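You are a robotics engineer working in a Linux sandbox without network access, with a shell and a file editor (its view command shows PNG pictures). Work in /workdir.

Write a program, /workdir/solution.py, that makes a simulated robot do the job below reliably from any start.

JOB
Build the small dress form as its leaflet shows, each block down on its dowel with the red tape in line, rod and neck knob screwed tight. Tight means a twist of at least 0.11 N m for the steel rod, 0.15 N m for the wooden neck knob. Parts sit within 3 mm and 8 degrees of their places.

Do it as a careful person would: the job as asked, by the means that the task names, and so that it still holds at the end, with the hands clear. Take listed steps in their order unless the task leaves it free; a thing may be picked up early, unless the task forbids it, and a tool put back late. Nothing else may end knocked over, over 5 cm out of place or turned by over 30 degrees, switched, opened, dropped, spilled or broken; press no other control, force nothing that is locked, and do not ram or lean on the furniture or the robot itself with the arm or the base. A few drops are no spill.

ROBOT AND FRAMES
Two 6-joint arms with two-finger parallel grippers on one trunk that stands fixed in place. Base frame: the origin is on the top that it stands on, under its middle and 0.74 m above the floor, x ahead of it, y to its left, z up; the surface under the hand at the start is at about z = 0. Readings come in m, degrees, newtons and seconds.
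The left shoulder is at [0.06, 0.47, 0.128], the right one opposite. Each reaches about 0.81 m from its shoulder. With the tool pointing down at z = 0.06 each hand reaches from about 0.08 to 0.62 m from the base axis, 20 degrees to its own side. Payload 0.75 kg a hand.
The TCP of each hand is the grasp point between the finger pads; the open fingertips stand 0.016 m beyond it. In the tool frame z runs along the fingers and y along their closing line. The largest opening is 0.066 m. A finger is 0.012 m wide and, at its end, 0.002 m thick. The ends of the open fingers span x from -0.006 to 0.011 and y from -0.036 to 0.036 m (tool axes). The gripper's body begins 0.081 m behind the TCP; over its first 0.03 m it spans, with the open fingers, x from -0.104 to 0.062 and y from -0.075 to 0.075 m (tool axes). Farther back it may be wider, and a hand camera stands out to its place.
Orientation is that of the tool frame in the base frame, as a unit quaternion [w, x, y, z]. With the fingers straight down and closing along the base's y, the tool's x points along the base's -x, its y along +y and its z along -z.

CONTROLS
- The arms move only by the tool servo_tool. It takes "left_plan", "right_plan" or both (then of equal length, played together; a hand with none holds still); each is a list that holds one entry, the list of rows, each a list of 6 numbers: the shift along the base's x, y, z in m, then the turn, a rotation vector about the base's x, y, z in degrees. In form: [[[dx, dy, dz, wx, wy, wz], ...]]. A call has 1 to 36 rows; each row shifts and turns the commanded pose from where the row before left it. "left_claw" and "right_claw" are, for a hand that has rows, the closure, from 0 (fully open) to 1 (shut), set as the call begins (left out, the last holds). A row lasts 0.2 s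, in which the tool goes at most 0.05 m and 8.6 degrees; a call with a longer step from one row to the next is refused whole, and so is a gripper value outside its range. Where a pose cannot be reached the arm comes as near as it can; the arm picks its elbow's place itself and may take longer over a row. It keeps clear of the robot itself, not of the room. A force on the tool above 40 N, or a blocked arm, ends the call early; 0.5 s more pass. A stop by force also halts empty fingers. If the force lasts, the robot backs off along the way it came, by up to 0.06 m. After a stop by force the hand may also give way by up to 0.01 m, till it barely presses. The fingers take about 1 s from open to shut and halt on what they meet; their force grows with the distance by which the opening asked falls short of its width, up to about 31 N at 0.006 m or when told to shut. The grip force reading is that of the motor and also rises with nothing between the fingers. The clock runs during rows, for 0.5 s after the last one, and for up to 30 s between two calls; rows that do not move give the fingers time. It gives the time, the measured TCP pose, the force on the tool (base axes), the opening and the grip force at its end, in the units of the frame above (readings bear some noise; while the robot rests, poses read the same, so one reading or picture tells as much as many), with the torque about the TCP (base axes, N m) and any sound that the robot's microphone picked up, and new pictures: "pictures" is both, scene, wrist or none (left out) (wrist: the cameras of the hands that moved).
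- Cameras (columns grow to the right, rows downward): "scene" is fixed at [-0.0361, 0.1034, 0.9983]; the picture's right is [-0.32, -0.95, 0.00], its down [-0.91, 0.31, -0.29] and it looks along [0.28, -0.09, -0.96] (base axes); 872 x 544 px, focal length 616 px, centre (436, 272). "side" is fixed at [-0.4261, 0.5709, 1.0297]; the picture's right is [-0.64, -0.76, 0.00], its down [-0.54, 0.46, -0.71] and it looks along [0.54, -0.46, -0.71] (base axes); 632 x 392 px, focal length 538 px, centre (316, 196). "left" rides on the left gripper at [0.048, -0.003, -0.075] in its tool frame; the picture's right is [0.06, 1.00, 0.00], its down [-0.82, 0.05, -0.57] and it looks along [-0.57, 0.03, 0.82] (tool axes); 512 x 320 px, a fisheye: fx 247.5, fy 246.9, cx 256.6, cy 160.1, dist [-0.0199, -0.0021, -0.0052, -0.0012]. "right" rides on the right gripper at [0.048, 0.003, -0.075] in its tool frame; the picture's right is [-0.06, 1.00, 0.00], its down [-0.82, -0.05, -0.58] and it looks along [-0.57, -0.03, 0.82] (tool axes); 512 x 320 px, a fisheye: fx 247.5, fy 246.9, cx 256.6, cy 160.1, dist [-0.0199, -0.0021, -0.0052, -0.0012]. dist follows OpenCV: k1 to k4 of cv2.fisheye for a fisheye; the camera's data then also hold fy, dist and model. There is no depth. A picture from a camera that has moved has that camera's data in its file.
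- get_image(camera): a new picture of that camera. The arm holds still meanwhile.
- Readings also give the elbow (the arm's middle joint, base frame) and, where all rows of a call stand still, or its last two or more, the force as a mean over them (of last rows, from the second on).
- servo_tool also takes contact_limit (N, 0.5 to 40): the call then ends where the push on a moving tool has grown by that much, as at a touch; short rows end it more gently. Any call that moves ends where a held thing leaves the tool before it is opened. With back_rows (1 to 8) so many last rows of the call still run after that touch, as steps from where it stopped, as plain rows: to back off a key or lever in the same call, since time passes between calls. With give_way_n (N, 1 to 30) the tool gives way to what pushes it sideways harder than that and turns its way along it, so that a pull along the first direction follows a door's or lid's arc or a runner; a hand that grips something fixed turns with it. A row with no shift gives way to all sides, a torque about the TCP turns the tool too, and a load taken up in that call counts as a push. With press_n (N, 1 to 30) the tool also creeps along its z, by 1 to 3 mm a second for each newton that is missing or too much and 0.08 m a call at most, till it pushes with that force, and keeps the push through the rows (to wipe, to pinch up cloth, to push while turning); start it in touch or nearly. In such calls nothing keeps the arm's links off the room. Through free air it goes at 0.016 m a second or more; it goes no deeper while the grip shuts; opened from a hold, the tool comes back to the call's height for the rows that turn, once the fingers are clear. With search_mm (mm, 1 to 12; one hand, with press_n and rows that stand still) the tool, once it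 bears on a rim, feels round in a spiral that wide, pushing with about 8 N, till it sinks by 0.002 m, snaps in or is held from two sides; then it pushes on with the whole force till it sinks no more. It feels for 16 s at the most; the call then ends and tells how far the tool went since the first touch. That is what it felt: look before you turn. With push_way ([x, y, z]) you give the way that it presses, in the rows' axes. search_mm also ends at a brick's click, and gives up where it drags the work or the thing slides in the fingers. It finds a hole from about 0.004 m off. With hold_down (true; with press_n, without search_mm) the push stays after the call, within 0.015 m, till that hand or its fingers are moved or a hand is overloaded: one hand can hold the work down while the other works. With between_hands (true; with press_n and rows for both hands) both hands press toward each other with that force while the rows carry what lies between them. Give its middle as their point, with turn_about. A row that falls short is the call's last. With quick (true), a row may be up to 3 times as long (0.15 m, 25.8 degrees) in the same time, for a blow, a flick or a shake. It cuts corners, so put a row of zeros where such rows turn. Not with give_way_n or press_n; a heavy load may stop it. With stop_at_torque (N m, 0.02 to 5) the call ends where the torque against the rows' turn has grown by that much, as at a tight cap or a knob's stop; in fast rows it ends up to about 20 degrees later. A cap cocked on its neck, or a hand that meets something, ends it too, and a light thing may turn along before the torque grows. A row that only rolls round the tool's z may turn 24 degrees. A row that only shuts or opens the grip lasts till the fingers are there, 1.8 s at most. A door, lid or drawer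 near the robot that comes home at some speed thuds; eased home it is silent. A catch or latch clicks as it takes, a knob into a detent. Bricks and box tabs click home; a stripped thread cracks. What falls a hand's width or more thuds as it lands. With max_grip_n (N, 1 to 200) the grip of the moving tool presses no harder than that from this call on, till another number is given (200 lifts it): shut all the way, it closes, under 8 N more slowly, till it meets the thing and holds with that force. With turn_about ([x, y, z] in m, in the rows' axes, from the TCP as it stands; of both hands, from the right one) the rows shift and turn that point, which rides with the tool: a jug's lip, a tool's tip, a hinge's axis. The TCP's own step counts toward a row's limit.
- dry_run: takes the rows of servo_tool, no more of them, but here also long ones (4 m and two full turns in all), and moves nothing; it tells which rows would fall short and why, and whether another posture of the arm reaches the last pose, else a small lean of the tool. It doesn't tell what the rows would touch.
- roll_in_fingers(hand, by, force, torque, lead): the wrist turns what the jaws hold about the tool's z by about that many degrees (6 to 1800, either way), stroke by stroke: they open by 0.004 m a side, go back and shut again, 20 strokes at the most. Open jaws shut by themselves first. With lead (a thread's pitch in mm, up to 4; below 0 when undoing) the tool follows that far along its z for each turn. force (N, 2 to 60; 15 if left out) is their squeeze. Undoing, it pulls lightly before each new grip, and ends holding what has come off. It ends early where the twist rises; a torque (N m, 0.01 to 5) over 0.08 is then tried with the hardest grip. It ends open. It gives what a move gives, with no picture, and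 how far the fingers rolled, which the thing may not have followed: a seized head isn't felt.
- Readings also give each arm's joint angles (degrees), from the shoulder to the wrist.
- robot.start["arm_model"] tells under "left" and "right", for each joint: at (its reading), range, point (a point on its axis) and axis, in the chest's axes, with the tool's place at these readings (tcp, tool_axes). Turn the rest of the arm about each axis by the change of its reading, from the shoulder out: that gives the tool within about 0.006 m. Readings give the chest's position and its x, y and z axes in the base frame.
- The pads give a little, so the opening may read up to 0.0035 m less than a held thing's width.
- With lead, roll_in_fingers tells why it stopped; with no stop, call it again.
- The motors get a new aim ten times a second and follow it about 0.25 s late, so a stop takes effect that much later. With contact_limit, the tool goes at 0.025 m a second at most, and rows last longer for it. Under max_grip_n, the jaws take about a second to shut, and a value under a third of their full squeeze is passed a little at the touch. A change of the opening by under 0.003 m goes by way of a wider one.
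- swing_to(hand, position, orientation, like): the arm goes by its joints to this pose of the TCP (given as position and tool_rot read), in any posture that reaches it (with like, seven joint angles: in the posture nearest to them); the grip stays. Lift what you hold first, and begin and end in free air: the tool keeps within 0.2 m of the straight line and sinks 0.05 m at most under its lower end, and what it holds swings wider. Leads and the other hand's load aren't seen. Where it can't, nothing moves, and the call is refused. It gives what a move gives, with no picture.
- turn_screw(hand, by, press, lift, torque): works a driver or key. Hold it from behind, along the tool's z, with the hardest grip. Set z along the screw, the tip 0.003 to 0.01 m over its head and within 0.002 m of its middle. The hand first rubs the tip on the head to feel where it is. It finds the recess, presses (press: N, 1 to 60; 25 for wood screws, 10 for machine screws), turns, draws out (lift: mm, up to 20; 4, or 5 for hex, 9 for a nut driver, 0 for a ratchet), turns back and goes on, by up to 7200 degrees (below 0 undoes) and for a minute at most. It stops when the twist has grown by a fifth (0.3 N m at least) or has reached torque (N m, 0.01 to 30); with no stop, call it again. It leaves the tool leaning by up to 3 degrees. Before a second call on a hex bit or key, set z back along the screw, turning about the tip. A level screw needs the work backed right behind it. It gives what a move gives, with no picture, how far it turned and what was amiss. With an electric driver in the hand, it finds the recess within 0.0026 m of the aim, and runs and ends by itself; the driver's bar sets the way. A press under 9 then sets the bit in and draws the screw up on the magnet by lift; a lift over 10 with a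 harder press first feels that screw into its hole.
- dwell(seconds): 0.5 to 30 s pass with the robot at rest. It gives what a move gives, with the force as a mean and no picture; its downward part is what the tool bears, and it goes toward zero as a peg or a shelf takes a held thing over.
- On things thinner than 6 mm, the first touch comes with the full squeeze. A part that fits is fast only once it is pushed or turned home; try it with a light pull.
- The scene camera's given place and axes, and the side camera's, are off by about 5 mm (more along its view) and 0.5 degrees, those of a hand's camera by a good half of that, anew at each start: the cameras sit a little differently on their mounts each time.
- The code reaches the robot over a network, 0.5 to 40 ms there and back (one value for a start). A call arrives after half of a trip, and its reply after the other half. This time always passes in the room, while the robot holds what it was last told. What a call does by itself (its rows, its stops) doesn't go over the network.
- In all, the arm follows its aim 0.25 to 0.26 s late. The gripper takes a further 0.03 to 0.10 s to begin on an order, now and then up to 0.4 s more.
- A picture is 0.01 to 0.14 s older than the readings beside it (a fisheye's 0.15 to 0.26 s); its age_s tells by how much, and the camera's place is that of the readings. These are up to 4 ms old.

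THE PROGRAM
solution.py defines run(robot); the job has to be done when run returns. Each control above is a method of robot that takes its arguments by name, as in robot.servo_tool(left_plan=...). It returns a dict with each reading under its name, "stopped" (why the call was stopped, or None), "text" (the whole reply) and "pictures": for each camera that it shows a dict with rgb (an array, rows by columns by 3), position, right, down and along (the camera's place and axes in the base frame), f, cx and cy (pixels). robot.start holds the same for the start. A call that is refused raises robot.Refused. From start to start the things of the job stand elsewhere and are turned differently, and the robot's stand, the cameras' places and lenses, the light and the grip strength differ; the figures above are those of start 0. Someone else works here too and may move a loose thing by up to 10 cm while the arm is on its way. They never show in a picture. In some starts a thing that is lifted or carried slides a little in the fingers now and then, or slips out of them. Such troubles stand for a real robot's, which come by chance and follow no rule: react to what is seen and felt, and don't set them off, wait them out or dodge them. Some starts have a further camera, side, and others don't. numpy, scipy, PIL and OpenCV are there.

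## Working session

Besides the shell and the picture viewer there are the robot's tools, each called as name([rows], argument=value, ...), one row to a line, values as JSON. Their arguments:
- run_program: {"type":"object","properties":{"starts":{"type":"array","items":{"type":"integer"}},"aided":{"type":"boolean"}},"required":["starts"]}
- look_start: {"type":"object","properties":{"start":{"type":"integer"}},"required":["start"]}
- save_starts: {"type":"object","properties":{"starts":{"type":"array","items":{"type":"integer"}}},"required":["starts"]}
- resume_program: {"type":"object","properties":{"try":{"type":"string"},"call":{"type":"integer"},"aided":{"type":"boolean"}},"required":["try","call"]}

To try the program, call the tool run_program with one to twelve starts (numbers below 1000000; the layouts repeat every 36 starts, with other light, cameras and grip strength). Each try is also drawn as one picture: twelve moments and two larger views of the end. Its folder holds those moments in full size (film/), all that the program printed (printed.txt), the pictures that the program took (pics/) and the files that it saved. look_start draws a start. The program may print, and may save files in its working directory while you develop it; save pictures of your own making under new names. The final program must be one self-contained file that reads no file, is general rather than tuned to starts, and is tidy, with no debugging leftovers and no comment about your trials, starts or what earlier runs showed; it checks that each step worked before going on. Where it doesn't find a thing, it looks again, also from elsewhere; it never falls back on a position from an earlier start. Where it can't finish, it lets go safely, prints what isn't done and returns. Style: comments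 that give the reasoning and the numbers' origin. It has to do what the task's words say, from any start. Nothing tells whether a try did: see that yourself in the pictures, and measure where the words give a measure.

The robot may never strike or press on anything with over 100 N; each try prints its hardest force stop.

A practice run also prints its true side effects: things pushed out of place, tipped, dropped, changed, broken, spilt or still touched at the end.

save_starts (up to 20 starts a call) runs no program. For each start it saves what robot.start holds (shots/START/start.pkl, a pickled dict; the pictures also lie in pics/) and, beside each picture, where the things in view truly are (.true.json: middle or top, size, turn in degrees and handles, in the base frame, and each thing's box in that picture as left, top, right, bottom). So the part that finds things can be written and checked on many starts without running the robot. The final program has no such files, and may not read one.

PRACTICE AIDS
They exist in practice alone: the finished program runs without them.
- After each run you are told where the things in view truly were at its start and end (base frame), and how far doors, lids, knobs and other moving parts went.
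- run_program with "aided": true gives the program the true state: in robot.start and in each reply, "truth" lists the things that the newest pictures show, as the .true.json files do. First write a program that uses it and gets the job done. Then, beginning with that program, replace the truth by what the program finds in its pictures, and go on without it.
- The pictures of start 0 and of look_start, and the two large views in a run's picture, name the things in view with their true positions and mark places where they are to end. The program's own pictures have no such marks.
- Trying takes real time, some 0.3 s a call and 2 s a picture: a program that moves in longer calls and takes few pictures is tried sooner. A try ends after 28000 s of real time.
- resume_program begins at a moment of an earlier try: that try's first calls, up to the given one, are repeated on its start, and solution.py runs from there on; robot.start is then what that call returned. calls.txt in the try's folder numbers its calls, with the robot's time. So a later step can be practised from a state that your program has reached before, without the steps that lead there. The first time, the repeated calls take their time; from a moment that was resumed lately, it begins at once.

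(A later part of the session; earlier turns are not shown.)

```bash
cd /workdir; cat src/d_parts.py src/f_plan.py
```

```text
# --------------------------------------------------------------------------------- the parts

BORE = 0.0053  # radius
DOWEL = np.array([(0, 2.5), (3, 2.5), (5.5, 2.5), (8, 1.2)]) / 1000  # height and radius
DOWEL_X, TAPE_HALF, BAND_HALF = 0.02, 0.0022, 0.0018


class Shape:
    """A part's form, with z along its bore from its underside and, for a block, x toward its dowel.

    The profile lists rings (mm): height and radius, or height, half length, half depth and the y of
    the middle. From it come short edges that may show in a picture, spots on its sides and
    balls for the clearance checks."""

    def __init__(self, profile, material, band=None, dowel=False):
        rings = np.array(profile) / 1000
        self.is_block = rings.shape[1] == 4
        self.rings = rings if self.is_block else np.c_[rings, rings[:, 1], 0 * rings[:, 1]]
        self.height, self.radius, self.depth = self.rings[:, :3].max(0)
        self.material, self.top = material, self.height + dowel * DOWEL[-1, 0]
        self.edges = []
        stripes = [band / 1000 + side * BAND_HALF for side in (-1, 1)] if band else []
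        levels = np.unique(np.r_[rings[:, 0], stripes])
        levels = np.unique(np.concatenate([np.linspace(a, b, int((b - a) / 0.006) + 2)
                                           for a, b in zip(levels, levels[1:])]))
        skin = self.ring(levels)
        if skin[-1, 1] > 2 * BORE:
            skin = np.vstack([(0, BORE, BORE, 0), skin, (self.height, BORE, BORE, 0)])
            stripes += [0, self.height]
        faces = self.add_skin(skin, stripes)
        if self.is_block:
            faces = faces[1:-1]  # the flat ends are bare wood
            self.edges += [(self.meridian(levels, side * TAPE_HALF), True) for side in (-1, 1)]
        if dowel:
            self.add_skin(np.c_[DOWEL, DOWEL[:, 1], 0 * DOWEL[:, 1]], [], (DOWEL_X, 0, self.height))
        # What is thinner than the bore is bare steel, which mirrors whatever is around it.
        self.spots = faces[length(faces[..., 0, :2]) > 1.5 * BORE]
        self.drawn = np.concatenate([np.broadcast_to(drawn, e.shape[:-2]).ravel() for e, drawn in self.edges])
        self.edges = np.concatenate([e.reshape(-1, 4, 3) for e, _ in self.edges])
        self.balls = self.cover()

    def ring(self, z):
        return np.stack([np.interp(z, self.rings[:, 0], column) for column in self.rings.T], -1)

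    def add_skin(self, rings, stripes, origin=(0, 0, 0)):
        """Adds a mesh's edges as middle, span and the normals on both sides; returns its faces."""
        around = np.linspace(0, 2 * np.pi, 4 * int(3 + 200 * rings[:, 1].max()) + 1)
        z, a, b, y = rings.T[..., None]
        mesh = np.stack([a * np.cos(around), y + b * np.sin(around), z + 0 * around], -1) + origin
        hoop, rib = np.diff(mesh, axis=1), np.diff(mesh, axis=0)
        normal = unit(np.cross(hoop[1:] + hoop[:-1], rib[:, 1:] + rib[:, :-1]))
        cap = np.broadcast_to((0.0, 0.0, 1.0), normal[:1].shape)
        below, above = np.vstack([-cap, normal]), np.vstack([normal, cap])
        middle = mesh[:, :-1] + hoop / 2
        drawn = ((below * above).sum(-1) < 0.55) | np.isin(z, stripes)
        self.edges.append((np.stack([middle, hoop, below, above], 2), drawn))
        self.edges.append((np.stack([(mesh[:-1] + rib / 2)[:, 1:], rib[:, 1:], normal,
                                     np.roll(normal, -1, 1)], 2), False))
        return np.stack([(middle[1:] + middle[:-1]) / 2, normal], 2)

    def meridian(self, levels, x):
        """Edges down the front, where the tape runs."""
        z, _, b, y = self.ring(levels).T
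        line = np.c_[x + 0 * z, y - b, z]
        span = np.diff(line, axis=0)
        normal = unit(np.cross((1, 0, 0), span))
        return np.stack([line[:-1] + span / 2, span, normal, normal], 1)

    def cover(self):
        """Balls just inside the skin."""
        size, balls = min(0.007, 0.4 * self.depth), []
        for z, a, b, y in self.ring(np.linspace(size, self.height - size, int(self.height / 0.014) + 1)):
            around = np.linspace(0, 2 * np.pi, 4 * int(a / 0.012) or 1, endpoint=False)
            a, b = max(a - size, 0), max(b - size, 0)
            balls += [(a * np.cos(k), y + b * np.sin(k), z, size) for k in around]
        return np.array(balls)

    def contains(self, points):
        """Whether the points lie more than a hair inside."""
        _, a, b, y = np.moveaxis(self.ring(points[..., Z]), -1, 0)
        return ((np.hypot(points[..., X] / a, (points[..., Y] - y) / b) < 0.96)
                & (np.abs(2 * points[..., Z] - self.height) < self.height - 0.001))


class Part:
    """A part, where it is, and the height (mm) at which the pads take it."""

    def __init__(self, name, grip, *form, **marks):
        self.name, self.grip, self.shape = name, grip / 1000, Shape(*form, **marks)
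        self.width = 2 * self.shape.ring(self.grip)[2]
        self.pose = self.last_place = None

    @property
    def middle(self):
        return (self.pose @ shift(z=self.shape.height / 2))[:3, 3]

    def lose(self):
        self.last_place, self.pose = self.middle, None

    def at(self, pose):
        twin = copy.copy(self)
        twin.pose = pose
        return twin

    def solids(self):
        """The body, and the slim thing that stands up from it: stud, rod, knob's head or dowel."""
        shape = self.shape
        slim = shape.rings[np.flatnonzero(shape.rings[:, 2] > shape.depth / 2)[-1] + 1:]
        if shape.top > shape.height:
            slim = np.array([(shape.height, DOWEL_X + DOWEL[0, 1], DOWEL[0, 1])])
        sizes = [(shape.radius, shape.depth, slim[0, 0] if len(slim) else shape.height)]
        if len(slim):
            sizes.append((*slim[:, 1:3].max(0), shape.top))
        return [Solid(self.pose @ shift(z=top / 2), (2 * a, 2 * b, top), b) for a, b, top in sizes]


def leaflet_parts():
    """The parts in the leaflet's order, with their profiles as measured in calibrated pictures."""
    return [
        Part('foot', 32, [(0, 62.8), (7.6, 63.8), (9.8, 62.8), (15, 38), (22, 12), (22.1, 3.8), (34, 3.8)], 'black'),
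        Part('rod', 212, [(0, 12.8), (24, 12.8), (24.1, 5), (254, 5), (258, 3), (274, 3)], 'brass'),
        Part('riser', 27, [(0, 16), (9.4, 16), (11.5, 9.7), (20, 9.7), (22.6, 19), (32, 19)], 'walnut'),
        Part('hip block', 23, [(0, 43.4, 26.3, 0.5), (10, 45, 28, 1.2), (20, 46.3, 28.4, 1.3),
                               (30, 45.7, 27.6, 1), (38, 44.4, 27.1, 1)], 'linen', band=20, dowel=True),
        Part('high hip block', 23, [(0, 44.4, 27.1, 1), (11, 42.3, 25.8, 0.6), (22, 38.2, 24.2, 0.3),
                                    (32, 34.6, 22.5, 0.2)], 'linen', dowel=True),
        Part('waist block', 23, [(0, 34.6, 22.5, 0.2), (9, 31.8, 21, 0), (17, 30.9, 20.5, 0),
                                 (26, 31.8, 21.4, -0.2), (35, 33.4, 22.7, -0.6)], 'linen', band=15, dowel=True),
        Part('bust block', 26, [(0, 33.4, 22.7, -0.6), (11, 35.5, 24.8, -1), (22, 39, 28.5, -2.3),
                                (34, 40.3, 28.5, -2.2), (45, 41.5, 25.4, -1.1)], 'linen', band=26, dowel=True),
        Part('shoulder block', 23, [(0, 41.5, 25.4, -1.1), (8, 44.3, 22.9, 0), (16, 46.1, 20.7, 0.6),
                                    (24, 42.2, 18.6, 0.6), (32, 30.7, 16.4, 0.5), (38, 15.2, 14.7, 0)], 'linen'),
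        Part('neck piece', 12, [(0, 13.5), (18, 13.5)], 'linen'),
        Part('neck knob', 10.5, [(0, 14), (12.5, 14), (15.5, 12), (19.3, 4.3), (20.8, 4.6), (25, 6.6),
                                 (29, 3.3)], 'walnut')]


# --------------------------------------------------------------------------- planning grasps

FINGERTIP = 0.016  # beyond the TCP
BACK_OFF, LIFT = 0.06, 0.025
# With less tilt than this the rod, rising through a held part, would meet the hand's bracket.
THREADING_TILT = 55


def grasps(part):
    """Tool poses in the part's axes. The fingers close across the bore (on a block, across its depth,
    as it is too long for them), and the hand comes from above or from any tilt down to below."""
    tilts = np.array([0, 20, 38, THREADING_TILT, 70, 90, 110, 135, 158])
    tilts = np.r_[tilts, -tilts[1:], 180]
    sides = (0, 180) if part.shape.is_block else (0,)
    beyond = min(0.009, 0.6 * part.grip, part.width)  # fingertips past the gripped spot
    # The pads' middle is beside the tool's axis, but what is to be screwed has to be on it.
    aside = np.where(tilts == 0, 0, -0.002)
    return np.concatenate([shift(z=part.grip) @ pointing(side, tilts) @ shift(aside, 0, beyond - FINGERTIP)
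                           for side in sides])


def tilt_of(tool):
    return np.degrees(np.arctan2(tool[..., Z, X], tool[..., Z, Z])) % 360 - 180


def opening_for(part):
    return min(FULL_OPENING, max(part.width + 0.02, 0.044))


def back_off_for(part):
    """The open fingers pass the rod with room to spare, and the arm has no height to spare over it."""
    return 0 if part.shape.height > 0.1 else BACK_OFF


def guises(shape, pose):
    """The poses that look the same as this one (or as each of these), as far as they can be gripped."""
    if shape.is_block:
        spins = [0]
    elif np.all(np.abs(lean_of(pose) - 90) < 45):
        spins = np.degrees(np.arctan2(pose[..., Z, Y], pose[..., Z, X]))[..., None] + [0, 180]
    else:
        spins = np.arange(0, 360, 15)
    return pose[..., None, :, :] @ turn(Z, spins)


def strain(arm, tools, opening, solids):
    """For each short path of tool poses: 0 with 12 degrees and 14 mm to spare, up to 2 with none."""
    angles = arm.angles_for(tools)
    ease = joint_room(angles).min(-1) / 12
    ease[~(np.abs(np.diff(angles, axis=-2)).max((-1, -2), initial=0) < 60)] = -1
    able = ease > 0
    spare = gap(arm.balls(angles[able], opening, laden=False), solids).min(-1)
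    ease[able] = np.minimum(ease[able], (spare - 0.002) / 0.012)
    return np.where(ease > 0, 2 * (1 - ease.clip(0, 1)) ** 2 + 0.05 / (1 + ease.clip(0)), np.inf)


def handling_strain(arms, part, poses, solids, holds=None):
    """The strain of picking the part up or putting it down, by place, arm, grasp and guise."""
    tools = guises(part.shape, poses)[:, None] @ (grasps(part) if holds is None else holds)[:, None]
    back = back_off_for(part)
    paths = np.stack([tools @ shift(z=-back), tools @ shift(z=-back / 3), tools, shift(z=LIFT) @ tools], -3)
    return np.stack([strain(arm, paths, opening_for(part), solids) for arm in arms], 1)


def fitting_strain(arms, part, path, solids, screwed):
    """The strain of taking the part along its last path, by arm, grasp and guise."""
    tilt = tilt_of(grasps(part))
    suited = np.abs(tilt) < 1 if screwed else np.abs(tilt - 75) < 75 - THREADING_TILT + 1
    tools = np.swapaxes(guises(part.shape, path), 0, 1) @ grasps(part)[suited, None, None]
    result = np.full((len(arms), len(tilt), tools.shape[1]), np.inf)
    for k, arm in enumerate(arms):
        result[k, suited] = strain(arm, tools, part.width + 0.012, solids)
        if screwed:  # the wrist should have most of its turn before it
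            result[k, suited] += np.nan_to_num(arm.angles_for(tools)[..., 0, 5] + 140).clip(0) / 60
    return result


def plan_transfer(arms, part, here, last, places, solids):
    """The first of the easiest chain of carries from the strains `here` to the strains `last`.

    Returns the arm, the grasp, the part's pose to apply it to, and either the pose in which to put
    the part down for another grasp or else None and the guise for the last path."""
    onward, stops = last.min(-1), []
    if (here.min(-1) + onward).min() > 1.2:
        yaws = turn(Z, np.arange(0, 360, 30 if part.shape.is_block else 360))
        batches = [(places[:, None] @ yaws).reshape(-1, 4, 4)]
        if lean_of(part.pose) > 45 and not part.shape.is_block:
            lying = shift(z=part.shape.depth) @ turn(Z, np.arange(0, 360, 30)) @ turn(X, 90) @ shift(z=-part.grip)
            batches.append((places[:, None] @ lying).reshape(-1, 4, 4))
        stops = [stop for poses in batches for stop in zip(poses, handling_strain(arms, part, poses, solids))]
    by_stop = np.array([strains.min(-1) for _, strains in stops]).reshape((-1,) + onward.shape)
    via = by_stop + np.inf
    for _ in range(3):
        rest = np.minimum(onward, via.min(0, initial=np.inf))
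        via = by_stop + 1 + (by_stop + rest).min((1, 2), keepdims=True)
    total = here.min(-1) + np.concatenate([via, [onward]])
    stop, arm, grasp = np.unravel_index(total.argmin(), total.shape)
    if np.isinf(total.min()):
        raise Trouble(f'no hand can get hold of the {part.name} where it is')
    take = arms[arm], grasps(part)[grasp], guises(part.shape, part.pose)[here[arm, grasp].argmin()]
    if stop == len(stops):
        return *take, None, last[arm, grasp].argmin()
    pose, strains = stops[stop]
    return *take, guises(part.shape, pose)[strains[arm, grasp].argmin()], None
```

```bash
cd /workdir; cat src/g_bench.py
```

```text
# --------------------------------------------------------------------------------- the bench

# Joint angles of the right arm; the left one mirrors them. All keep the hand over the standing rod
# (0.286 m) and under the shelf, also on the way from one to the next, so they are safe before
# anything has been found. They swing every joint widely, for the calibration, and show each spot
# of the table five times or more.
PARKED = np.array([0, -32, 112, 0, 42, 0])
TOUR = np.array([
    (-25, -15, 94, 60, 96, 159), (-43, -30, 102, 64, 114, -12), (10, -32, 106, 58, 111, 15),
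    (71, -40, 101, 1, 113, 17), (60, 5, 80, -65, 101, 70), (103, -27, 114, -50, 57, 63),
    (73, 28, 43, -68, 105, -45), (75, 14, 64, -61, 101, -158), (75, -40, 96, -35, 93, -77),
    (67, -40, 114, -37, 44, -82), (59, 10, 60, 32, 93, 60), (45, 22, 42, 32, 98, -5)])


def level(pose):
    return shift(*pose[:3, 3]) @ turn(Z, yaw_of(pose))


class Bench:
    """What the robot knows of its workplace, and its ways of looking, moving and carrying in it."""

    def __init__(self, robot):
        self.robot = robot
        left, right = self.arms = Arm(robot, 'left'), Arm(robot, 'right')
        left.other, right.other = right, left
        self.scene = Camera('scene', robot.start['pictures']['scene'])
        self.parts = leaflet_parts()
        self.mounted = {self.parts[0]: 0}  # the parts of the form so far and their heights in it
        self.boards, self.fixtures, self.area = [], [], None
        self.dice, self.setbacks = np.random.default_rng(0), 0

    def varied(self, costs):
        """After a setback, chance has a say in each choice, so that the same mistake is not repeated."""
        return costs + self.dice.uniform(0, 0.4 * self.setbacks, np.shape(costs))

    # Looking

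    def look(self, *cameras):
        """The pause is for the pictures' age, up to 0.26 s."""
        self.arms[0].call('dwell', seconds=0.5)
        balls = np.vstack([arm.balls(laden=False) for arm in self.arms])
        return [View(camera, self.robot.get_image(camera=camera.name)['pictures'][camera.name]['rgb'], balls)
                for camera in cameras]

    def tour(self, swing=0, around=None):
        """Pictures of the whole table, or the five that best show what is around a point.

        With a swing (degrees at the waist) they are taken from other places than before."""
        stations = [(arm, angles) for arm in self.arms
                    for angles in (TOUR + (swing, 0, 0, 0, 0, 0)) * JOINT_SIGNS[arm.hand]]
        if around is not None:
            spots = np.array([carry(inverse(arm.tool_at(angles) @ arm.camera.mount), around[None])[0]
                              for arm, angles in stations])
            stations = [stations[k] for k in np.sort(np.argsort(length(spots) - unit(spots)[:, Z])[:5])]
        views = []
        for arm, angles in stations:
            self.park(arm.other)
            if not self.fixtures or self.room(arm, angles) > 0.02:
                self.go(arm, angles)
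                views += self.look(arm.camera)
        for arm in self.arms:
            self.park(arm)
        return views + self.look(self.scene)

    def get_bearings(self):
        """Lifts the fingers straight up, since the rod may stand anywhere, and looks all round."""
        for arm in sorted(self.arms, key=lambda arm: -abs(arm.tool[Y, 3])):
            waist = arm.angles[0]
            arm.travel([arm.angles_for(shift(*arm.tool[:2, 3], 0.355) @ pointing(waist, 40) @ turn(Z, waist))])
            self.park(arm)
        views = self.tour()
        leaflet = find_leaflet(calibrate(views))
        # The trunk and the arms' bases; then the leaflet, the wall it leans on and the shelf above.
        fixtures = [Solid(shift(x, y), (2 * radius, 2 * radius, 2 * height), radius)
                    for (x, y, _), sizes in [((0, 0, 0), ((0.055, 0.12), (0.035, 1)))]
                    + [(arm.shoulder, ((0.11, 0.02), (0.07, 0.05), (0.048, 0.17))) for arm in self.arms]
                    for radius, height in sizes]
        fixtures += [Solid(shift(leaflet) @ turn(Y, LEAFLET_LEAN) @ shift(0.1), (0.2, 2, 0.612)),
                     Solid(shift(leaflet + 0.4), (0.4, 2, 2)), Solid(shift(leaflet + 0.11, 0, 0.68), (0.4, 2, 0.2))]
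        self.area = (TABLE_GRID[..., X] < leaflet) & (beside(TABLE_GRID, fixtures) > 0.005)
        plane = top_view(views, BOARD_HEIGHT)
        self.boards = find_boards(plane, self.area)
        # The robot itself refuses to go within these balls round its arms' bases (as dry_run shows).
        keep_out = [Ball((*arm.shoulder[:2], 0.05), 0.128) for arm in self.arms]
        self.fixtures = fixtures + keep_out + find_clothes(plane, self.boards)
        self.survey(views, self.area)

    def survey(self, views, area):
        """Checks that the loose parts in view are still where they were, and finds the others."""
        def check_all():
            for part in self.known(*self.mounted):
                chosen = best_views(views, part.middle, 9)
                if len(chosen) > 3:
                    self.refit(part, chosen)

        check_all()
        find_parts(self.parts, views, area, self.boards)
        check_all()

    def find(self, part):
        """Looks for a lost part where it was last, since it is seldom over 10 cm away, then all over."""
        if part.pose is None and part.last_place is not None:
            nearby = length((TABLE_GRID - part.last_place)[..., :2]) < 0.17
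            self.survey(self.tour(around=part.last_place * (1, 1, 0)), self.area & nearby)
        for swing in (0, -5):
            if part.pose is None:
                self.survey(self.tour(swing), self.area)
        if part.pose is None:
            raise Hopeless(f'the {part.name} is nowhere to be seen')

    def known(self, *left_out):
        return [part for part in self.parts if part.pose is not None and part not in left_out]

    def refit(self, part, views, doubt=(0.003, 0.003, 0.002)):
        """Refines a resting part's pose; where the pictures do not show it there, it counts as lost."""
        shape, others = part.shape, self.known(part)
        spin = 4 * shape.is_block
        # On a board's edge one side of it would be up by the board's height; with less it stands flat.
        flat = np.radians(lean_of(part.pose)) * 2 * shape.radius < 0.65 * BOARD_HEIGHT
        for lean in (0, 8) if flat else (8,):
            pose, score = fit(shape, part.pose if lean else level(part.pose), views, (*doubt, lean, lean, lean or spin), others)
            print('      refit', part.name, round(score, 2), between(part.pose, pose) * MM)  #DEV
            if score > POOR_FIT:
                part.pose = pose
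                return
        part.lose()

    def review(self, part, views, **options):
        self.refit(part, views, **options)
        if part.pose is None:
            raise Trouble(f'the {part.name} is not where it was expected')

    def watch(self, arm, point):
        """Brings the arm's camera to see the point from low down, near, and from a new side."""
        heading, tilt, distance = (grid.ravel() for grid in np.meshgrid(
            np.arange(0, 360, 12), (0, 15, 30, 42), (0.17, 0.21, 0.26, 0.33)))
        mount = arm.camera.mount
        tools = shift(*point) @ pointing(heading, tilt) @ shift(*-(mount[:3, 3] + distance[:, None] * mount[:3, Z]).T)
        able = joint_room(arm.angles_for(tools)) > 3
        angles, sights = arm.angles_for(tools[able]), (tools[able] @ mount)[:, :3, 3] - point
        beams = np.pad(point + np.linspace(0.06 * unit(sights), sights, 8, axis=1), ((0, 0), (0, 0), (0, 1)))
        clear = np.minimum(gap(beams, self.solids()), gap_between(beams, arm.other.balls()))
        fresh = np.abs(np.cross(unit(sights), unit((arm.tool @ mount)[:3, 3] - point))[:, Z])
        merit = 60 * clear.clip(None, 0.02) - 4 * distance[able] + tilt[able] / 100 + 0.5 * fresh
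        merit += self.dice.uniform(0, 0.1, len(merit))
        merit[self.room(arm, angles) < 0.022] = -np.inf
        if merit.max(initial=-np.inf) == -np.inf:
            raise Trouble(f'the {arm.hand} hand has no room to look from')
        self.go(arm, angles[merit.argmax()])

    def inspect(self, arm, point):
        """Two close pictures from different sides."""
        self.park(arm.other)
        views = []
        for _ in range(2):
            self.watch(arm, point)
            views += self.look(arm.camera)
        return views

    def held(self):
        return [arm.held.at(arm.tool @ arm.hold) for arm in self.arms if arm.held]

    def measure_hold(self, arm, views):
        """Finds how the part sits in the fingers. If it has slid, it has mostly swung between the pads."""
        part, expected = arm.held, arm.tool @ arm.hold
        fits = [fit(part.shape, pose, views, [0.003] * 3 + [4] * 3, self.known(), 5)
                for pose in arm.tool @ turn(Y, [0, -15, 15, -35, 35]) @ arm.hold]
        pose, score = max(fits, key=lambda found: found[1] - 0.003 * length(between(expected, found[0])[3:]))
        print('      hold', part.name, np.round([f[1] for f in fits], 2).tolist(), between(expected, pose) * MM, self.versus(part, pose))  #DEV
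        self.snap(part, pose, views)  #DEV
        if score < POOR_FIT:
            raise Trouble(f'the {part.name} does not sit in the fingers as it should')
        arm.hold = inverse(arm.tool) @ pose

    # Moving

    def solids(self, *left_out):
        return [TABLE] + self.boards + self.obstacles(*left_out)

    def obstacles(self, *left_out):
        return self.fixtures + [solid for part in self.known(*left_out) for solid in part.solids()]

    def room(self, arm, angles):
        balls = arm.balls(angles)
        return np.minimum(gap(balls, self.solids()), gap_between(balls, arm.other.balls()) - 0.01)

    def go(self, arm, angles):
        """To these joint angles; where the straight way is not free, by preference over the top."""
        if not self.fixtures:
            return arm.travel([angles])
        ends = arm.tool_at(np.array([arm.angles, angles]))
        lifts = np.maximum(ends[:, Z, 3].min() + np.arange(0.03, 0.36, 0.04)[:, None] - ends[:, Z, 3], 0.02)
        inward = shift(*-0.07 * unit(ends[:, :2, 3] - arm.shoulder[:2]).T)  # where the arm reaches higher
        raised, drawn_in = arm.angles_for(shift(z=lifts) @ np.array([ends, inward @ ends])[:, None])
        raised = np.where(joint_room(raised)[..., None] > 0, raised, drawn_in)
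        detours = [pair[joint_room(pair) > 0] for pair in raised]
        arm.travel(find_route(arm.angles, angles, detours, lambda path: self.room(arm, path), self.dice))

    def park(self, arm):
        if np.abs(arm.angles - PARKED).max() > 10:
            self.go(arm, PARKED)

    def move(self, arm, tool):
        angles = arm.angles_for(tool)
        if joint_room(angles) < -3:
            raise Trouble(f'the {arm.hand} arm cannot reach there')
        self.park(arm.other)
        self.go(arm, angles)

    # Carrying

    def places(self, part):
        """Up to 20 roomy spots, well spread, where the part would stand flat on the table or a board."""
        spots = TABLE_GRID[::6, ::6][self.area[::6, ::6]]
        spots = spots[(spots[:, X] > 0.08) & (np.abs(spots[:, Y]) < 0.36)]
        rim = (part.shape.radius + 0.015) * turn(Z, np.arange(0, 360, 20))[:, :3, X]
        on_board = (beside(spots[:, None] + rim, self.boards) < 0).mean(1)
        spots[:, Z] = BOARD_HEIGHT * on_board
        spare = beside(spots + (0, 0, 0.005), self.obstacles(part)) - part.shape.radius
        chosen = []
        for k in np.argsort(-spare.clip(None, 0.07) + self.dice.uniform(0, 0.02, len(spots))):
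            if on_board[k] in (0, 1) and spare[k] > 0.015 and all(length(spots[k] - c) > 0.065 for c in chosen):
                chosen.append(spots[k])
        return shift(*np.reshape(chosen[:20], (-1, 3)).T)

    def pick(self, arm, part, grasp):
        """Looks at the part once more from just before it, in case it was moved, and grips it."""
        arm.grip(opening_for(part))
        self.move(arm, arm.backed_off(part.pose @ grasp, back_off_for(part)))
        self.review(part, self.look(arm.camera, self.scene))
        tool = part.pose @ grasp
        before = arm.backed_off(tool, 0.6 * back_off_for(part))
        arm.line(before)
        arm.line(tool, start=before)
        arm.settle(tool, within=0.001)
        arm.grip(0)
        arm.held, arm.hold, part.pose = part, inverse(arm.tool) @ part.pose, None
        print('    gripped', part.name, arm.opening, part.width, between(arm.tool, tool) * MM)  #DEV
        self.check_grip(arm)

    def check_grip(self, arm, part=None):
        """The opening reads up to 3.5 mm low, and the pads may bear on a wider place than planned."""
        part = part or arm.held
        if not -0.005 < arm.opening - part.width < 0.011:
            raise Trouble(f'the fingers are {arm.opening * 1000:.0f} mm apart, so they do not hold the {part.name}')

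    def steer(self, arm, pose, pace=0.012, start=None):
        """Takes the held part straight to the pose, touching or not; returns how far above it ends."""
        arm.line(pose @ inverse(arm.hold), pace, False, None if start is None else start @ inverse(arm.hold))
        self.check_grip(arm)
        print('      steer', between(pose, arm.tool @ arm.hold) * MM, arm.force)  #DEV
        return (arm.tool @ arm.hold)[Z, 3] - pose[Z, 3]

    def let_go(self, arm):
        """Opens the fingers and draws them back, as far as the arm can."""
        part = arm.held
        arm.relax()
        part.pose, arm.held = arm.tool @ arm.hold, None
        arm.grip(opening_for(part))
        arm.line(arm.backed_off(arm.tool, back_off_for(part)))

    def put_down(self, arm, pose):
        part, planned = arm.held, arm.hold
        self.move(arm, shift(z=LIFT) @ pose @ inverse(arm.hold))
        self.check_grip(arm)
        with contextlib.suppress(Trouble):
            self.measure_hold(arm, self.look(arm.camera, self.scene))
        if not gap(arm.balls(arm.angles_for(pose @ inverse(arm.hold)), laden=False), self.solids()) > 0:
            arm.hold = planned
        arm.settle(shift(z=0.01) @ pose @ inverse(arm.hold), within=0.002)
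        self.steer(arm, shift(z=-0.003) @ pose, pace=0.005)
        self.let_go(arm)
        part.pose = shift(*part.pose[:2, 3] - pose[:2, 3]) @ pose
        self.review(part, self.look(arm.camera, self.scene), doubt=(0.005, 0.005, 0.002))

    def fetch(self, part, path, screwed=False):
        """Gets the part into a hand that can take it along the path, if need be by putting it down
        and gripping it anew. Returns the arm and the path, turned as suits that arm if it is round."""
        for _ in range(5):
            solids = self.solids(part)
            here = self.varied(handling_strain(self.arms, part, part.pose[None], solids)[0])
            last = self.varied(fitting_strain(self.arms, part, path, solids, screwed))
            arm, grasp, part.pose, stop, guise = plan_transfer(self.arms, part, here, last, self.places(part), solids)
            print('  fetch', part.name, arm.hand, tilt_of(grasp).round(), part.pose[:3, 3] * 1e3, None if stop is None else (stop[:3, 3] * 1e3, lean_of(stop).round()))  #DEV
            self.pick(arm, part, grasp)
            arm.line(shift(z=LIFT) @ arm.tool)
            self.check_grip(arm)
            if stop is None:
                return arm, guises(part.shape, path)[:, guise]
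            self.put_down(arm, stop)
        raise Trouble(f'the {part.name} could not be brought into a grasp that suits')

    def put_aside(self, arm):
        """Stands the held part wherever that is easiest."""
        part = arm.held
        poses = (self.places(part)[:, None] @ turn(Z, np.arange(0, 360, 15 if part.shape.is_block else 360))).reshape(-1, 4, 4)
        strains = handling_strain([arm], part, poses, self.solids(), inverse(arm.hold)[None])
        if np.isinf(strains.min()):
            raise Trouble(f'there is no place to stand the {part.name}')
        self.put_down(arm, guises(part.shape, poses).reshape(-1, 4, 4)[strains.argmin()])
```

```bash
cd /workdir; cat src/h_build.py
```

```text
# ----------------------------------------------------------------------------------- the job

STROKE = 160  # the wrist's roll to either side
# Both threads are M8 (1.25 mm a turn) and 7.5 mm long: six turns, the last 60 degrees of them snug.
PITCH, FREE_RUN, FULL_RUN = 0.00125, 2100, 2160
# The task's twists (N m), and on top of them twice the error of a mean of a few readings.
ROD_TWIST, KNOB_TWIST, TWIST_MARGIN = 0.11, 0.15, 0.04
SOCKET = Part('rod', 13, [(0, 12.8), (24, 12.8)], 'brass')


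class Form:
    """The mounted parts as one shape in the foot's axes, as far as they are within reach of a height."""

    is_block = True

    def __init__(self, mounted, z, reach):
        self.mounted, self.height = mounted, 2 * z  # half the height is what a fit takes for the middle
        edges = np.concatenate([part.shape.edges + np.outer((1, 0, 0, 0), (0, 0, height))
                                for part, height in mounted.items()])
        drawn = np.concatenate([part.shape.drawn for part in mounted])
        seams = [height for part, height in mounted.items() if part.shape.is_block][1:]  # they hardly show
        keep = (np.abs(edges[:, 0, Z] - z) < reach) & (np.abs(edges[:, 0, Z, None] - seams) > 1e-4).all(1)
        self.edges, self.drawn = edges[keep], drawn[keep]

    def contains(self, points):
        return np.any([part.shape.contains(points - (0, 0, height)) for part, height in self.mounted.items()], 0)


class Build(Bench):
    """The leaflet's steps. Each can be begun again from wherever a failed attempt has left things."""

    def __init__(self, robot):
        super().__init__(robot)
        self.foot, self.rod, *self.stack, self.knob = self.parts
        # The rod's socket sits on the foot's hub, 22 mm up, and is 24 mm high; the rest is stacked.
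        heights = np.cumsum([0, 0.022, 0.024] + [part.shape.height for part in self.stack])
        self.seat_heights = dict(zip(self.parts, heights))
        self.rod_top = heights[1] + self.rod.shape.height
        self.yaw = 0  # the way the blocks face
        self.turned = 0  # how far the screw in work has been turned since it took the thread

    # The form

    def seat(self, part):
        return shift(*self.foot.pose[:3, 3]) @ shift(z=self.seat_heights[part]) @ turn(Z, self.yaw)

    def stand_form(self):
        base = self.seat(self.foot)
        for part, height in self.mounted.items():
            part.pose = base @ shift(z=height)

    def mount(self, part, above=0):
        self.mounted[part] = self.seat_heights[part] + above
        self.stand_form()

    def way_down(self, part, hover):
        """From so far over the stud or the rod's tip down to the part's seat."""
        top = self.foot.shape.height if part is self.rod else self.rod_top
        return shift(z=np.linspace(top + hover - self.seat_heights[part], 0, 7)) @ self.seat(part)

    def on_axis(self, pose):
        return length(pose[:2, 3] - self.foot.pose[:2, 3]) < 0.008 and lean_of(pose) < 25

    def nearest_arm(self, part):
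        return min(self.arms, key=lambda arm: length(part.middle - arm.shoulder))

    def locate(self, views, doubt, z, reach=1):
        return fit(Form(self.mounted, z, reach), self.seat(self.foot), views, doubt, self.known() + self.held())

    def track(self, views, z=0):
        """Follows the form, which shifts a little on the table as it is worked on."""
        pose, score = self.locate(views, (0.003, 0.003, 0.001, 0, 0, 5), z)
        print('      track', round(score, 2), between(self.seat(self.foot), pose) * MM)  #DEV
        if score < POOR_FIT:
            self.snap(self.foot, self.foot.pose, views)  #DEV
            self.foot.lose()
            raise Trouble('the form is not where it was')
        self.foot.pose, self.yaw = pose, yaw_of(pose)
        self.stand_form()

    def registered(self, views, z):
        """Those of the views that show the form at that height, each shifted so that it is right there.

        What error is left in the calibration then drops out of a held part's offset from the form."""
        usable = []
        for view in views:
            pose, score = self.locate([view], [0.002] * 3 + [0] * 3, z, reach=0.1)
            print('      register', view.camera.name, round(score, 2), between(self.foot.pose, pose)[:3] * 1e3)  #DEV
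            if score > FAIR_FIT:
                view.jitter[:3] -= pose[:3, 3] - self.foot.pose[:3, 3]
                view.place()
                usable.append(view)
        return usable

    def sight(self, arm):
        """Measures the held part against the form, with the other hand looking on from two sides or more."""
        spot = (arm.tool @ arm.hold)[:3, 3]
        views = self.registered(self.look(arm.camera, self.scene), spot[Z])
        for count in range(5):
            if count < 2 or len(views) < 3:
                with contextlib.suppress(Trouble):
                    self.watch(arm.other, spot)
                    views += self.registered(self.look(arm.other.camera), spot[Z])
        self.check_grip(arm)
        if len(views) < 2:
            raise Trouble('the form is not where it was')
        self.measure_hold(arm, views)
        return views

    def align(self, arm, hover):
        """Brings the held part so near to the pose that the rest of the way needs no new look."""
        for _ in range(4):
            arm.settle(hover @ inverse(arm.hold), within=0.0015)
            self.sight(arm)
            miss = between(arm.tool @ arm.hold, hover)
            if length(miss[:3]) < 0.005 and length(miss[3:5]) < 5:
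                return
            self.park(arm.other)
        raise Trouble(f'the {arm.held.name} does not come into line with the form')

    def easiest(self, part, path, screwed, solids=None):
        """The arm and grasp for a part that is at the start of its path, and the path as suits them."""
        strains = self.varied(fitting_strain(self.arms, part, path, solids or self.solids(part), screwed))
        if np.isinf(strains.min()):
            raise Trouble(f'no hand can get at the {part.name}')
        arm, grasp, guise = np.unravel_index(strains.argmin(), strains.shape)
        return self.arms[arm], grasps(part)[grasp], guises(part.shape, path)[:, guise]

    def take(self, part, path, screwed=False):
        """Fetches the part, or grips it where it is if a failed attempt has left it on the form."""
        if not self.on_axis(part.pose):
            return self.fetch(part, path, screwed)
        here = level(part.pose) if part.shape.is_block else shift(*part.pose[:3, 3]) @ turn(Z, self.yaw)
        arm, grasp, path = self.easiest(part, np.concatenate([[here], path if screwed else path[-1:]]), screwed)
        part.pose = path[0]
        self.pick(arm, part, grasp)
        return arm, path[1:]

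    # The foot

    def place_foot(self, foot):
        """The knob has to be turned from straight above, which the arms can only do near their own
        side. The foot is too heavy to lift, so where it stands too far out it is slid by its stud."""
        self.find(self.rod)
        for _ in range(4):
            here = foot.pose[:3, 3]
            sites = here + np.array([(0, 0, 0)] + list(itertools.product(*[np.arange(-0.2, 0.201, 0.008)] * 2, [0])))
            ways = np.linspace(here, sites, 12, axis=1)
            spare = beside(ways + (0, 0, 0.004), self.boards + self.obstacles(foot)) - foot.shape.radius
            free = (spare.min(1) > min(spare[0, 0] - 0.002, 0.005)) & (length(sites) > min(length(here) - 1e-4, 0.16))
            reach = np.array([length((sites - arm.shoulder)[:, :2]) for arm in self.arms])
            rod_side = np.argmin([length(self.rod.pose[:3, 3] - arm.shoulder) for arm in self.arms])
            # The wrist gets 0.455 m out over the knob, and 0.49 m over the rod.
            cost = (length(sites - here) + 6 * (reach.min(0) - 0.42).clip(0) + 2 * (reach[rod_side] - 0.465).clip(0, 0.04)
                    + 2 * (0.015 - spare[:, -1]).clip(0) + 2 * (0.19 - length(sites)).clip(0))
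            best = np.where(free, cost, np.inf).argmin()
            print('  foot', here * 1e3, sites[best] * 1e3, reach[:, best] * 1e3, cost[[0, best]] * 1e3, spare[best].min().round(3))  #DEV
            if reach[:, 0].min() < 0.449 and cost[0] < cost[best] + 0.06:
                return self.review(foot, self.inspect(self.arms[reach[:, 0].argmin()], foot.middle))
            if reach[:, best].min() > 0.449:
                raise Trouble('there is no room to slide the foot into reach')
            arm, grasp, (foot.pose, *_) = self.easiest(foot, shift(*ways[best].T), screwed=True)
            self.pick(arm, foot, grasp)
            self.steer(arm, shift(*(sites[best] - here)) @ arm.tool @ arm.hold, pace=0.006)
            self.let_go(arm)
            self.review(foot, self.look(arm.camera, self.scene), doubt=(0.004, 0.004, 0.001))
        raise Trouble('the foot does not slide into reach')

    # The rod and the knob

    def start_screw(self, part):
        """Sets the part on its thread and gives it the first turn.

        It drops 4 mm into the thread's lead-in only if it is within a millimetre, which is about as
        well as it can be aimed; else it stays on the rim and is lifted and aimed again."""
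        arm, path = self.take(part, self.way_down(part, 0.008), screwed=True)
        hover = path[0]
        if not self.on_axis(arm.tool @ arm.hold):
            self.move(arm, hover @ inverse(arm.hold))
        for attempt in range(9):
            self.align(arm, hover)
            rim = shift(*self.dice.normal(0, 0.0006 * (attempt > 1), 2), -0.008) @ hover
            arm.settle(shift(z=0.0025) @ rim @ inverse(arm.hold), within=0.0005)
            sunk = 0.0055 - self.steer(arm, shift(z=-0.0055) @ rim, pace=0.003, start=shift(z=0.0025) @ rim)
            self.tell(arm, f'down sunk {sunk * 1e3:.1f}')  #DEV
            if (sunk > 0.0018 or attempt % 3 == 2) and self.takes_thread(arm, rim):
                arm.relax()
                arm.held = None
                arm.grip(opening_for(part))
                return
        raise Trouble(f'the {part.name} does not take the thread')

    def takes_thread(self, arm, rim):
        """Turns the held part under a light push, then tries it with a light pull."""
        part, start = arm.held, arm.angles[5]
        self.park(arm.other)
        self.steer(arm, shift(z=-0.008) @ rim, pace=0.003)
        self.turned = STROKE - start
        self.mount(part, (FULL_RUN - self.turned) / 360 * PITCH)  # from now on it must not be carried off
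        arm.roll(STROKE, pace=12)
        self.tell(arm, 'rolled')  #DEV
        low = arm.tool @ arm.hold
        if self.steer(arm, shift(z=0.008) @ low, pace=0.004) < -0.0045:
            self.steer(arm, low, pace=0.004)
            return True
        del self.mounted[part]
        part.pose = None
        arm.roll(start)
        return False

    @contextlib.contextmanager
    def gripping(self, arm, part):
        """Holds a mounted part for one turn of the hand."""
        try:
            arm.grip(0)
            self.check_grip(arm, part)
            yield
            self.check_grip(arm, part)
        finally:
            arm.relax()
            arm.grip(opening_for(part))

    def stroke(self, part, by, **options):
        """Turns a screw from above by that many degrees; returns whether its twist stopped the hand."""
        arm, grasp, (pose,) = self.easiest(part, self.seat(part)[None], screwed=True)
        if length(between(arm.tool, pose @ grasp)[:3]) > 0.02:
            arm.grip(FULL_OPENING)
            self.move(arm, pose @ grasp)
        # A grip off the axis would rock the form. Two looks half a turn apart find the axis best.
        views = []
        for angle in (180 - STROKE, -STROKE):
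            arm.roll(angle)
            views += self.look(arm.camera)
        self.track(views, arm.tool[Z, 3])
        arm.settle(self.seat(part) @ turn(Z, yaw_of(arm.tool) + 180 - self.yaw) @ grasp, within=0.0008)
        with self.gripping(arm, part):
            start = arm.angles[5]
            self.turned += by
            stopped = arm.roll(start + by, **options)
            self.turned -= start + by - arm.angles[5]
            self.tell(arm, f'stroke {self.turned:.0f} {stopped}', part)  #DEV
        self.mount(part, max(FULL_RUN - self.turned, 0) / 360 * PITCH)
        return stopped

    def screw_on(self, part):
        """Runs the part down till it is nearly snug. The turns are counted, because fingers that turn
        on against the stop roll off the part and drag the form with them."""
        if part not in self.mounted:
            self.start_screw(part)
        for _ in range(12):
            if self.turned < FREE_RUN - 10:
                self.stroke(part, min(FREE_RUN - self.turned, 2 * STROKE), stop_at_torque=0.06)

    def swing(self, arm, tools):
        """Swings the hand round the rod; returns the mean twist over the second half of the way."""
        twists = []
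        for start, tool in zip(tools, tools[1:]):
            arm.line(tool, learn=False, start=start)
            twists.append(arm.twist(self.foot.middle))
        self.tell(arm, f'swing {np.round(twists, 2).tolist()}', self.rod)  #DEV
        return np.mean(twists[len(twists) // 2:])

    def fit_rod(self, rod):
        """The pads slip on the thin steel at about the twist asked for, so the rod is tightened by its
        socket, from the side. A swing with open fingers tells how much of the reading is friction."""
        self.screw_on(rod)
        arm, grasp, path = self.easiest(SOCKET, self.seat(rod) @ turn(Z, -np.linspace(0, 40, 9)), False,
                                        self.solids(rod) + rod.solids()[1:])
        around = shift(*-self.foot.middle) @ path @ grasp
        arm.grip(opening_for(SOCKET))
        self.move(arm, arm.backed_off(path[0] @ grasp, BACK_OFF))
        self.track(self.look(arm.camera, self.scene))
        tools = shift(*self.foot.middle) @ around
        arm.settle(tools[0])
        friction = self.swing(arm, tools)
        for _ in range(12):
            arm.travel(arm.angles_for(tools[::-1]))
            arm.settle(tools[0])
            with self.gripping(arm, SOCKET):
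                twist = self.swing(arm, tools) - friction
            if twist > ROD_TWIST + TWIST_MARGIN:
                print(f'The rod is tightened with {twist:.2f} N m.')
                arm.line(arm.backed_off(arm.tool, BACK_OFF))
                return self.track(self.inspect(arm, self.foot.middle))
        raise Trouble('the rod does not come tight')

    def fit_knob(self, knob):
        self.screw_on(knob)
        stops = 0
        for _ in range(12):
            stops += self.stroke(knob, 35, pace=3, stop_at_torque=KNOB_TWIST)
            if stops == 3 or self.turned > 2370:
                return
        raise Trouble('the neck knob does not come tight')

    # The riser, the blocks and the neck piece

    def facing(self):
        """The first block may face any way; takes the way that saves the most changes of grasp."""
        turns, total = np.arange(0, 360, 10), 0
        blocks = [part for part in self.known() if part.shape.is_block]
        for k, block in enumerate(blocks):
            solids = self.solids(*blocks[:k + 1])
            here = handling_strain(self.arms, block, block.pose[None], solids)[0]
            last = np.array([fitting_strain(self.arms, block, path, solids, False)
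                             for path in self.way_down(block, 0.012) @ turn(Z, turns)[:, None]])
            total += np.minimum((here + 2 * last).min((1, 2, 3)), 1 + 2 * last.min((1, 2, 3)))
        return self.yaw + turns[total.argmin()]

    def enter(self, arm, hover):
        """Gets the held part over the rod's thin tip and past its shoulder, 20 mm lower."""
        stops = shift(z=[0, -0.022, -0.042]) @ hover
        self.move(arm, hover @ inverse(arm.hold))
        for _ in range(4):
            self.align(arm, hover)
            self.park(arm.other)
            arm.settle(hover @ inverse(arm.hold))
            if all(self.steer(arm, b, pace=0.004, start=a) < 0.006 for a, b in zip(stops, stops[1:])):
                return
        raise Trouble(f'the {arm.held.name} does not go onto the rod')

    def note_yaw(self, views, z):
        """The blocks turn freely on the riser, so the next one may take them along."""
        pose, score = self.locate(views, (0.001, 0.001, 0.001, 0, 0, 4), z)
        print('      yaw', round(score, 2), round(wrapped(yaw_of(pose) - self.yaw), 1), self.true_yaws(yaw_of(pose)))  #DEV
        if score > POOR_FIT and any(part.shape.is_block for part in self.mounted):
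            self.yaw = yaw_of(pose)
            self.stand_form()

    def thread(self, part):
        """Slides the part down the rod. A block that misses the dowel stays 8 mm high on it; it is
        then lifted and turned, as turning it there would drag the blocks below along."""
        if part is self.stack[1]:
            self.yaw = yaw_of(part.pose) if self.on_axis(part.pose) else self.facing()
        arm, path = self.take(part, self.way_down(part, 0.012))
        if not self.on_axis(arm.tool @ arm.hold):
            self.enter(arm, path[0])
        for twist in (0, 0, 5, -5, 10, -10):
            seat = self.seat(part) @ turn(Z, twist) if part.shape.is_block else path[-1]
            self.steer(arm, shift(z=0.012 if part.shape.is_block else 0.006) @ seat)
            self.steer(arm, shift(z=-0.003) @ seat, pace=0.004)
            views = self.sight(arm)
            above = (arm.tool @ arm.hold)[Z, 3] - seat[Z, 3]
            self.tell(arm, f'above {above * 1e3:.1f} seat {self.seat_heights[part]:.3f}')  #DEV
            if above < 0.004:
                self.park(arm.other)
                self.let_go(arm)
                self.mount(part)
            self.note_yaw(views, seat[Z, 3])
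            if part in self.mounted:
                return
        raise Trouble(f'the {part.name} stays {above * 1000:.0f} mm above its seat')

    # Setbacks

    def empty_hands(self):
        """Lets go of a part only where it is borne: down on the form, or standing on the table."""
        for arm in self.arms:
            part = arm.held
            with contextlib.suppress(Trouble):
                if part and part not in self.mounted and arm.opening > 0.003:
                    pose = arm.tool @ arm.hold
                    if part in self.stack and self.on_axis(pose) and pose[Z, 3] < self.rod_top - 0.025:
                        self.steer(arm, shift(z=self.seat(part)[Z, 3] - pose[Z, 3]) @ pose)
                    else:
                        if self.on_axis(pose):
                            self.steer(arm, shift(z=self.way_down(part, 0.008)[0, Z, 3] - pose[Z, 3]) @ pose)
                        self.put_aside(arm)
            if arm.held:
                self.let_go(arm)
                part.lose()

    def recover(self, part):
        """Frees the hands, finds the form again and looks whether the part in work is on it."""
        self.empty_hands()
        for arm in self.arms:
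            self.park(arm)
        if self.foot.pose is not None:
            self.refit(self.foot, self.look(self.scene), doubt=(0.004, 0.004, 0))
        self.find(self.foot)
        self.stand_form()
        place = part.last_place if part.pose is None else part.middle
        if part is self.foot or place is None or length((place - self.foot.middle)[:2]) > 0.04:
            return
        seat = shift(z=0.004) @ self.seat(part)
        views = self.inspect(self.nearest_arm(self.foot), seat[:3, 3] + (0, 0, 0.012))
        yaws = turn(Z, np.arange(0, 360, 20 if part.shape.is_block else 360))
        score, _, pose = max(contest([(part, guess) for guess in seat @ yaws], views, self.known(part), 0.004),
                             key=lambda result: result[0])
        print('      on form', part.name, round(score, 2), between(seat, pose) * MM)  #DEV
        self.snap(part, pose, views)  #DEV
        if score > FAIR_FIT and self.on_axis(pose):
            part.pose = pose
        elif part.pose is not None:
            self.mounted.pop(part, None)
            part.lose()

    def persist(self, step, part):
        """Does a step; after trouble, begins it anew from what is then seen."""
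        for self.setbacks in range(6):
            try:
                if self.setbacks:
                    self.recover(part)
                self.find(part)
                return step(part)
            except (Trouble, self.robot.Refused) as trouble:
                print(f'{part.name}, attempt {self.setbacks + 1}: {trouble}')
        raise Hopeless('six attempts failed')

    def steps(self):
        return ([(self.place_foot, self.foot), (self.fit_rod, self.rod)]
                + [(self.thread, part) for part in self.stack] + [(self.fit_knob, self.knob)])
```

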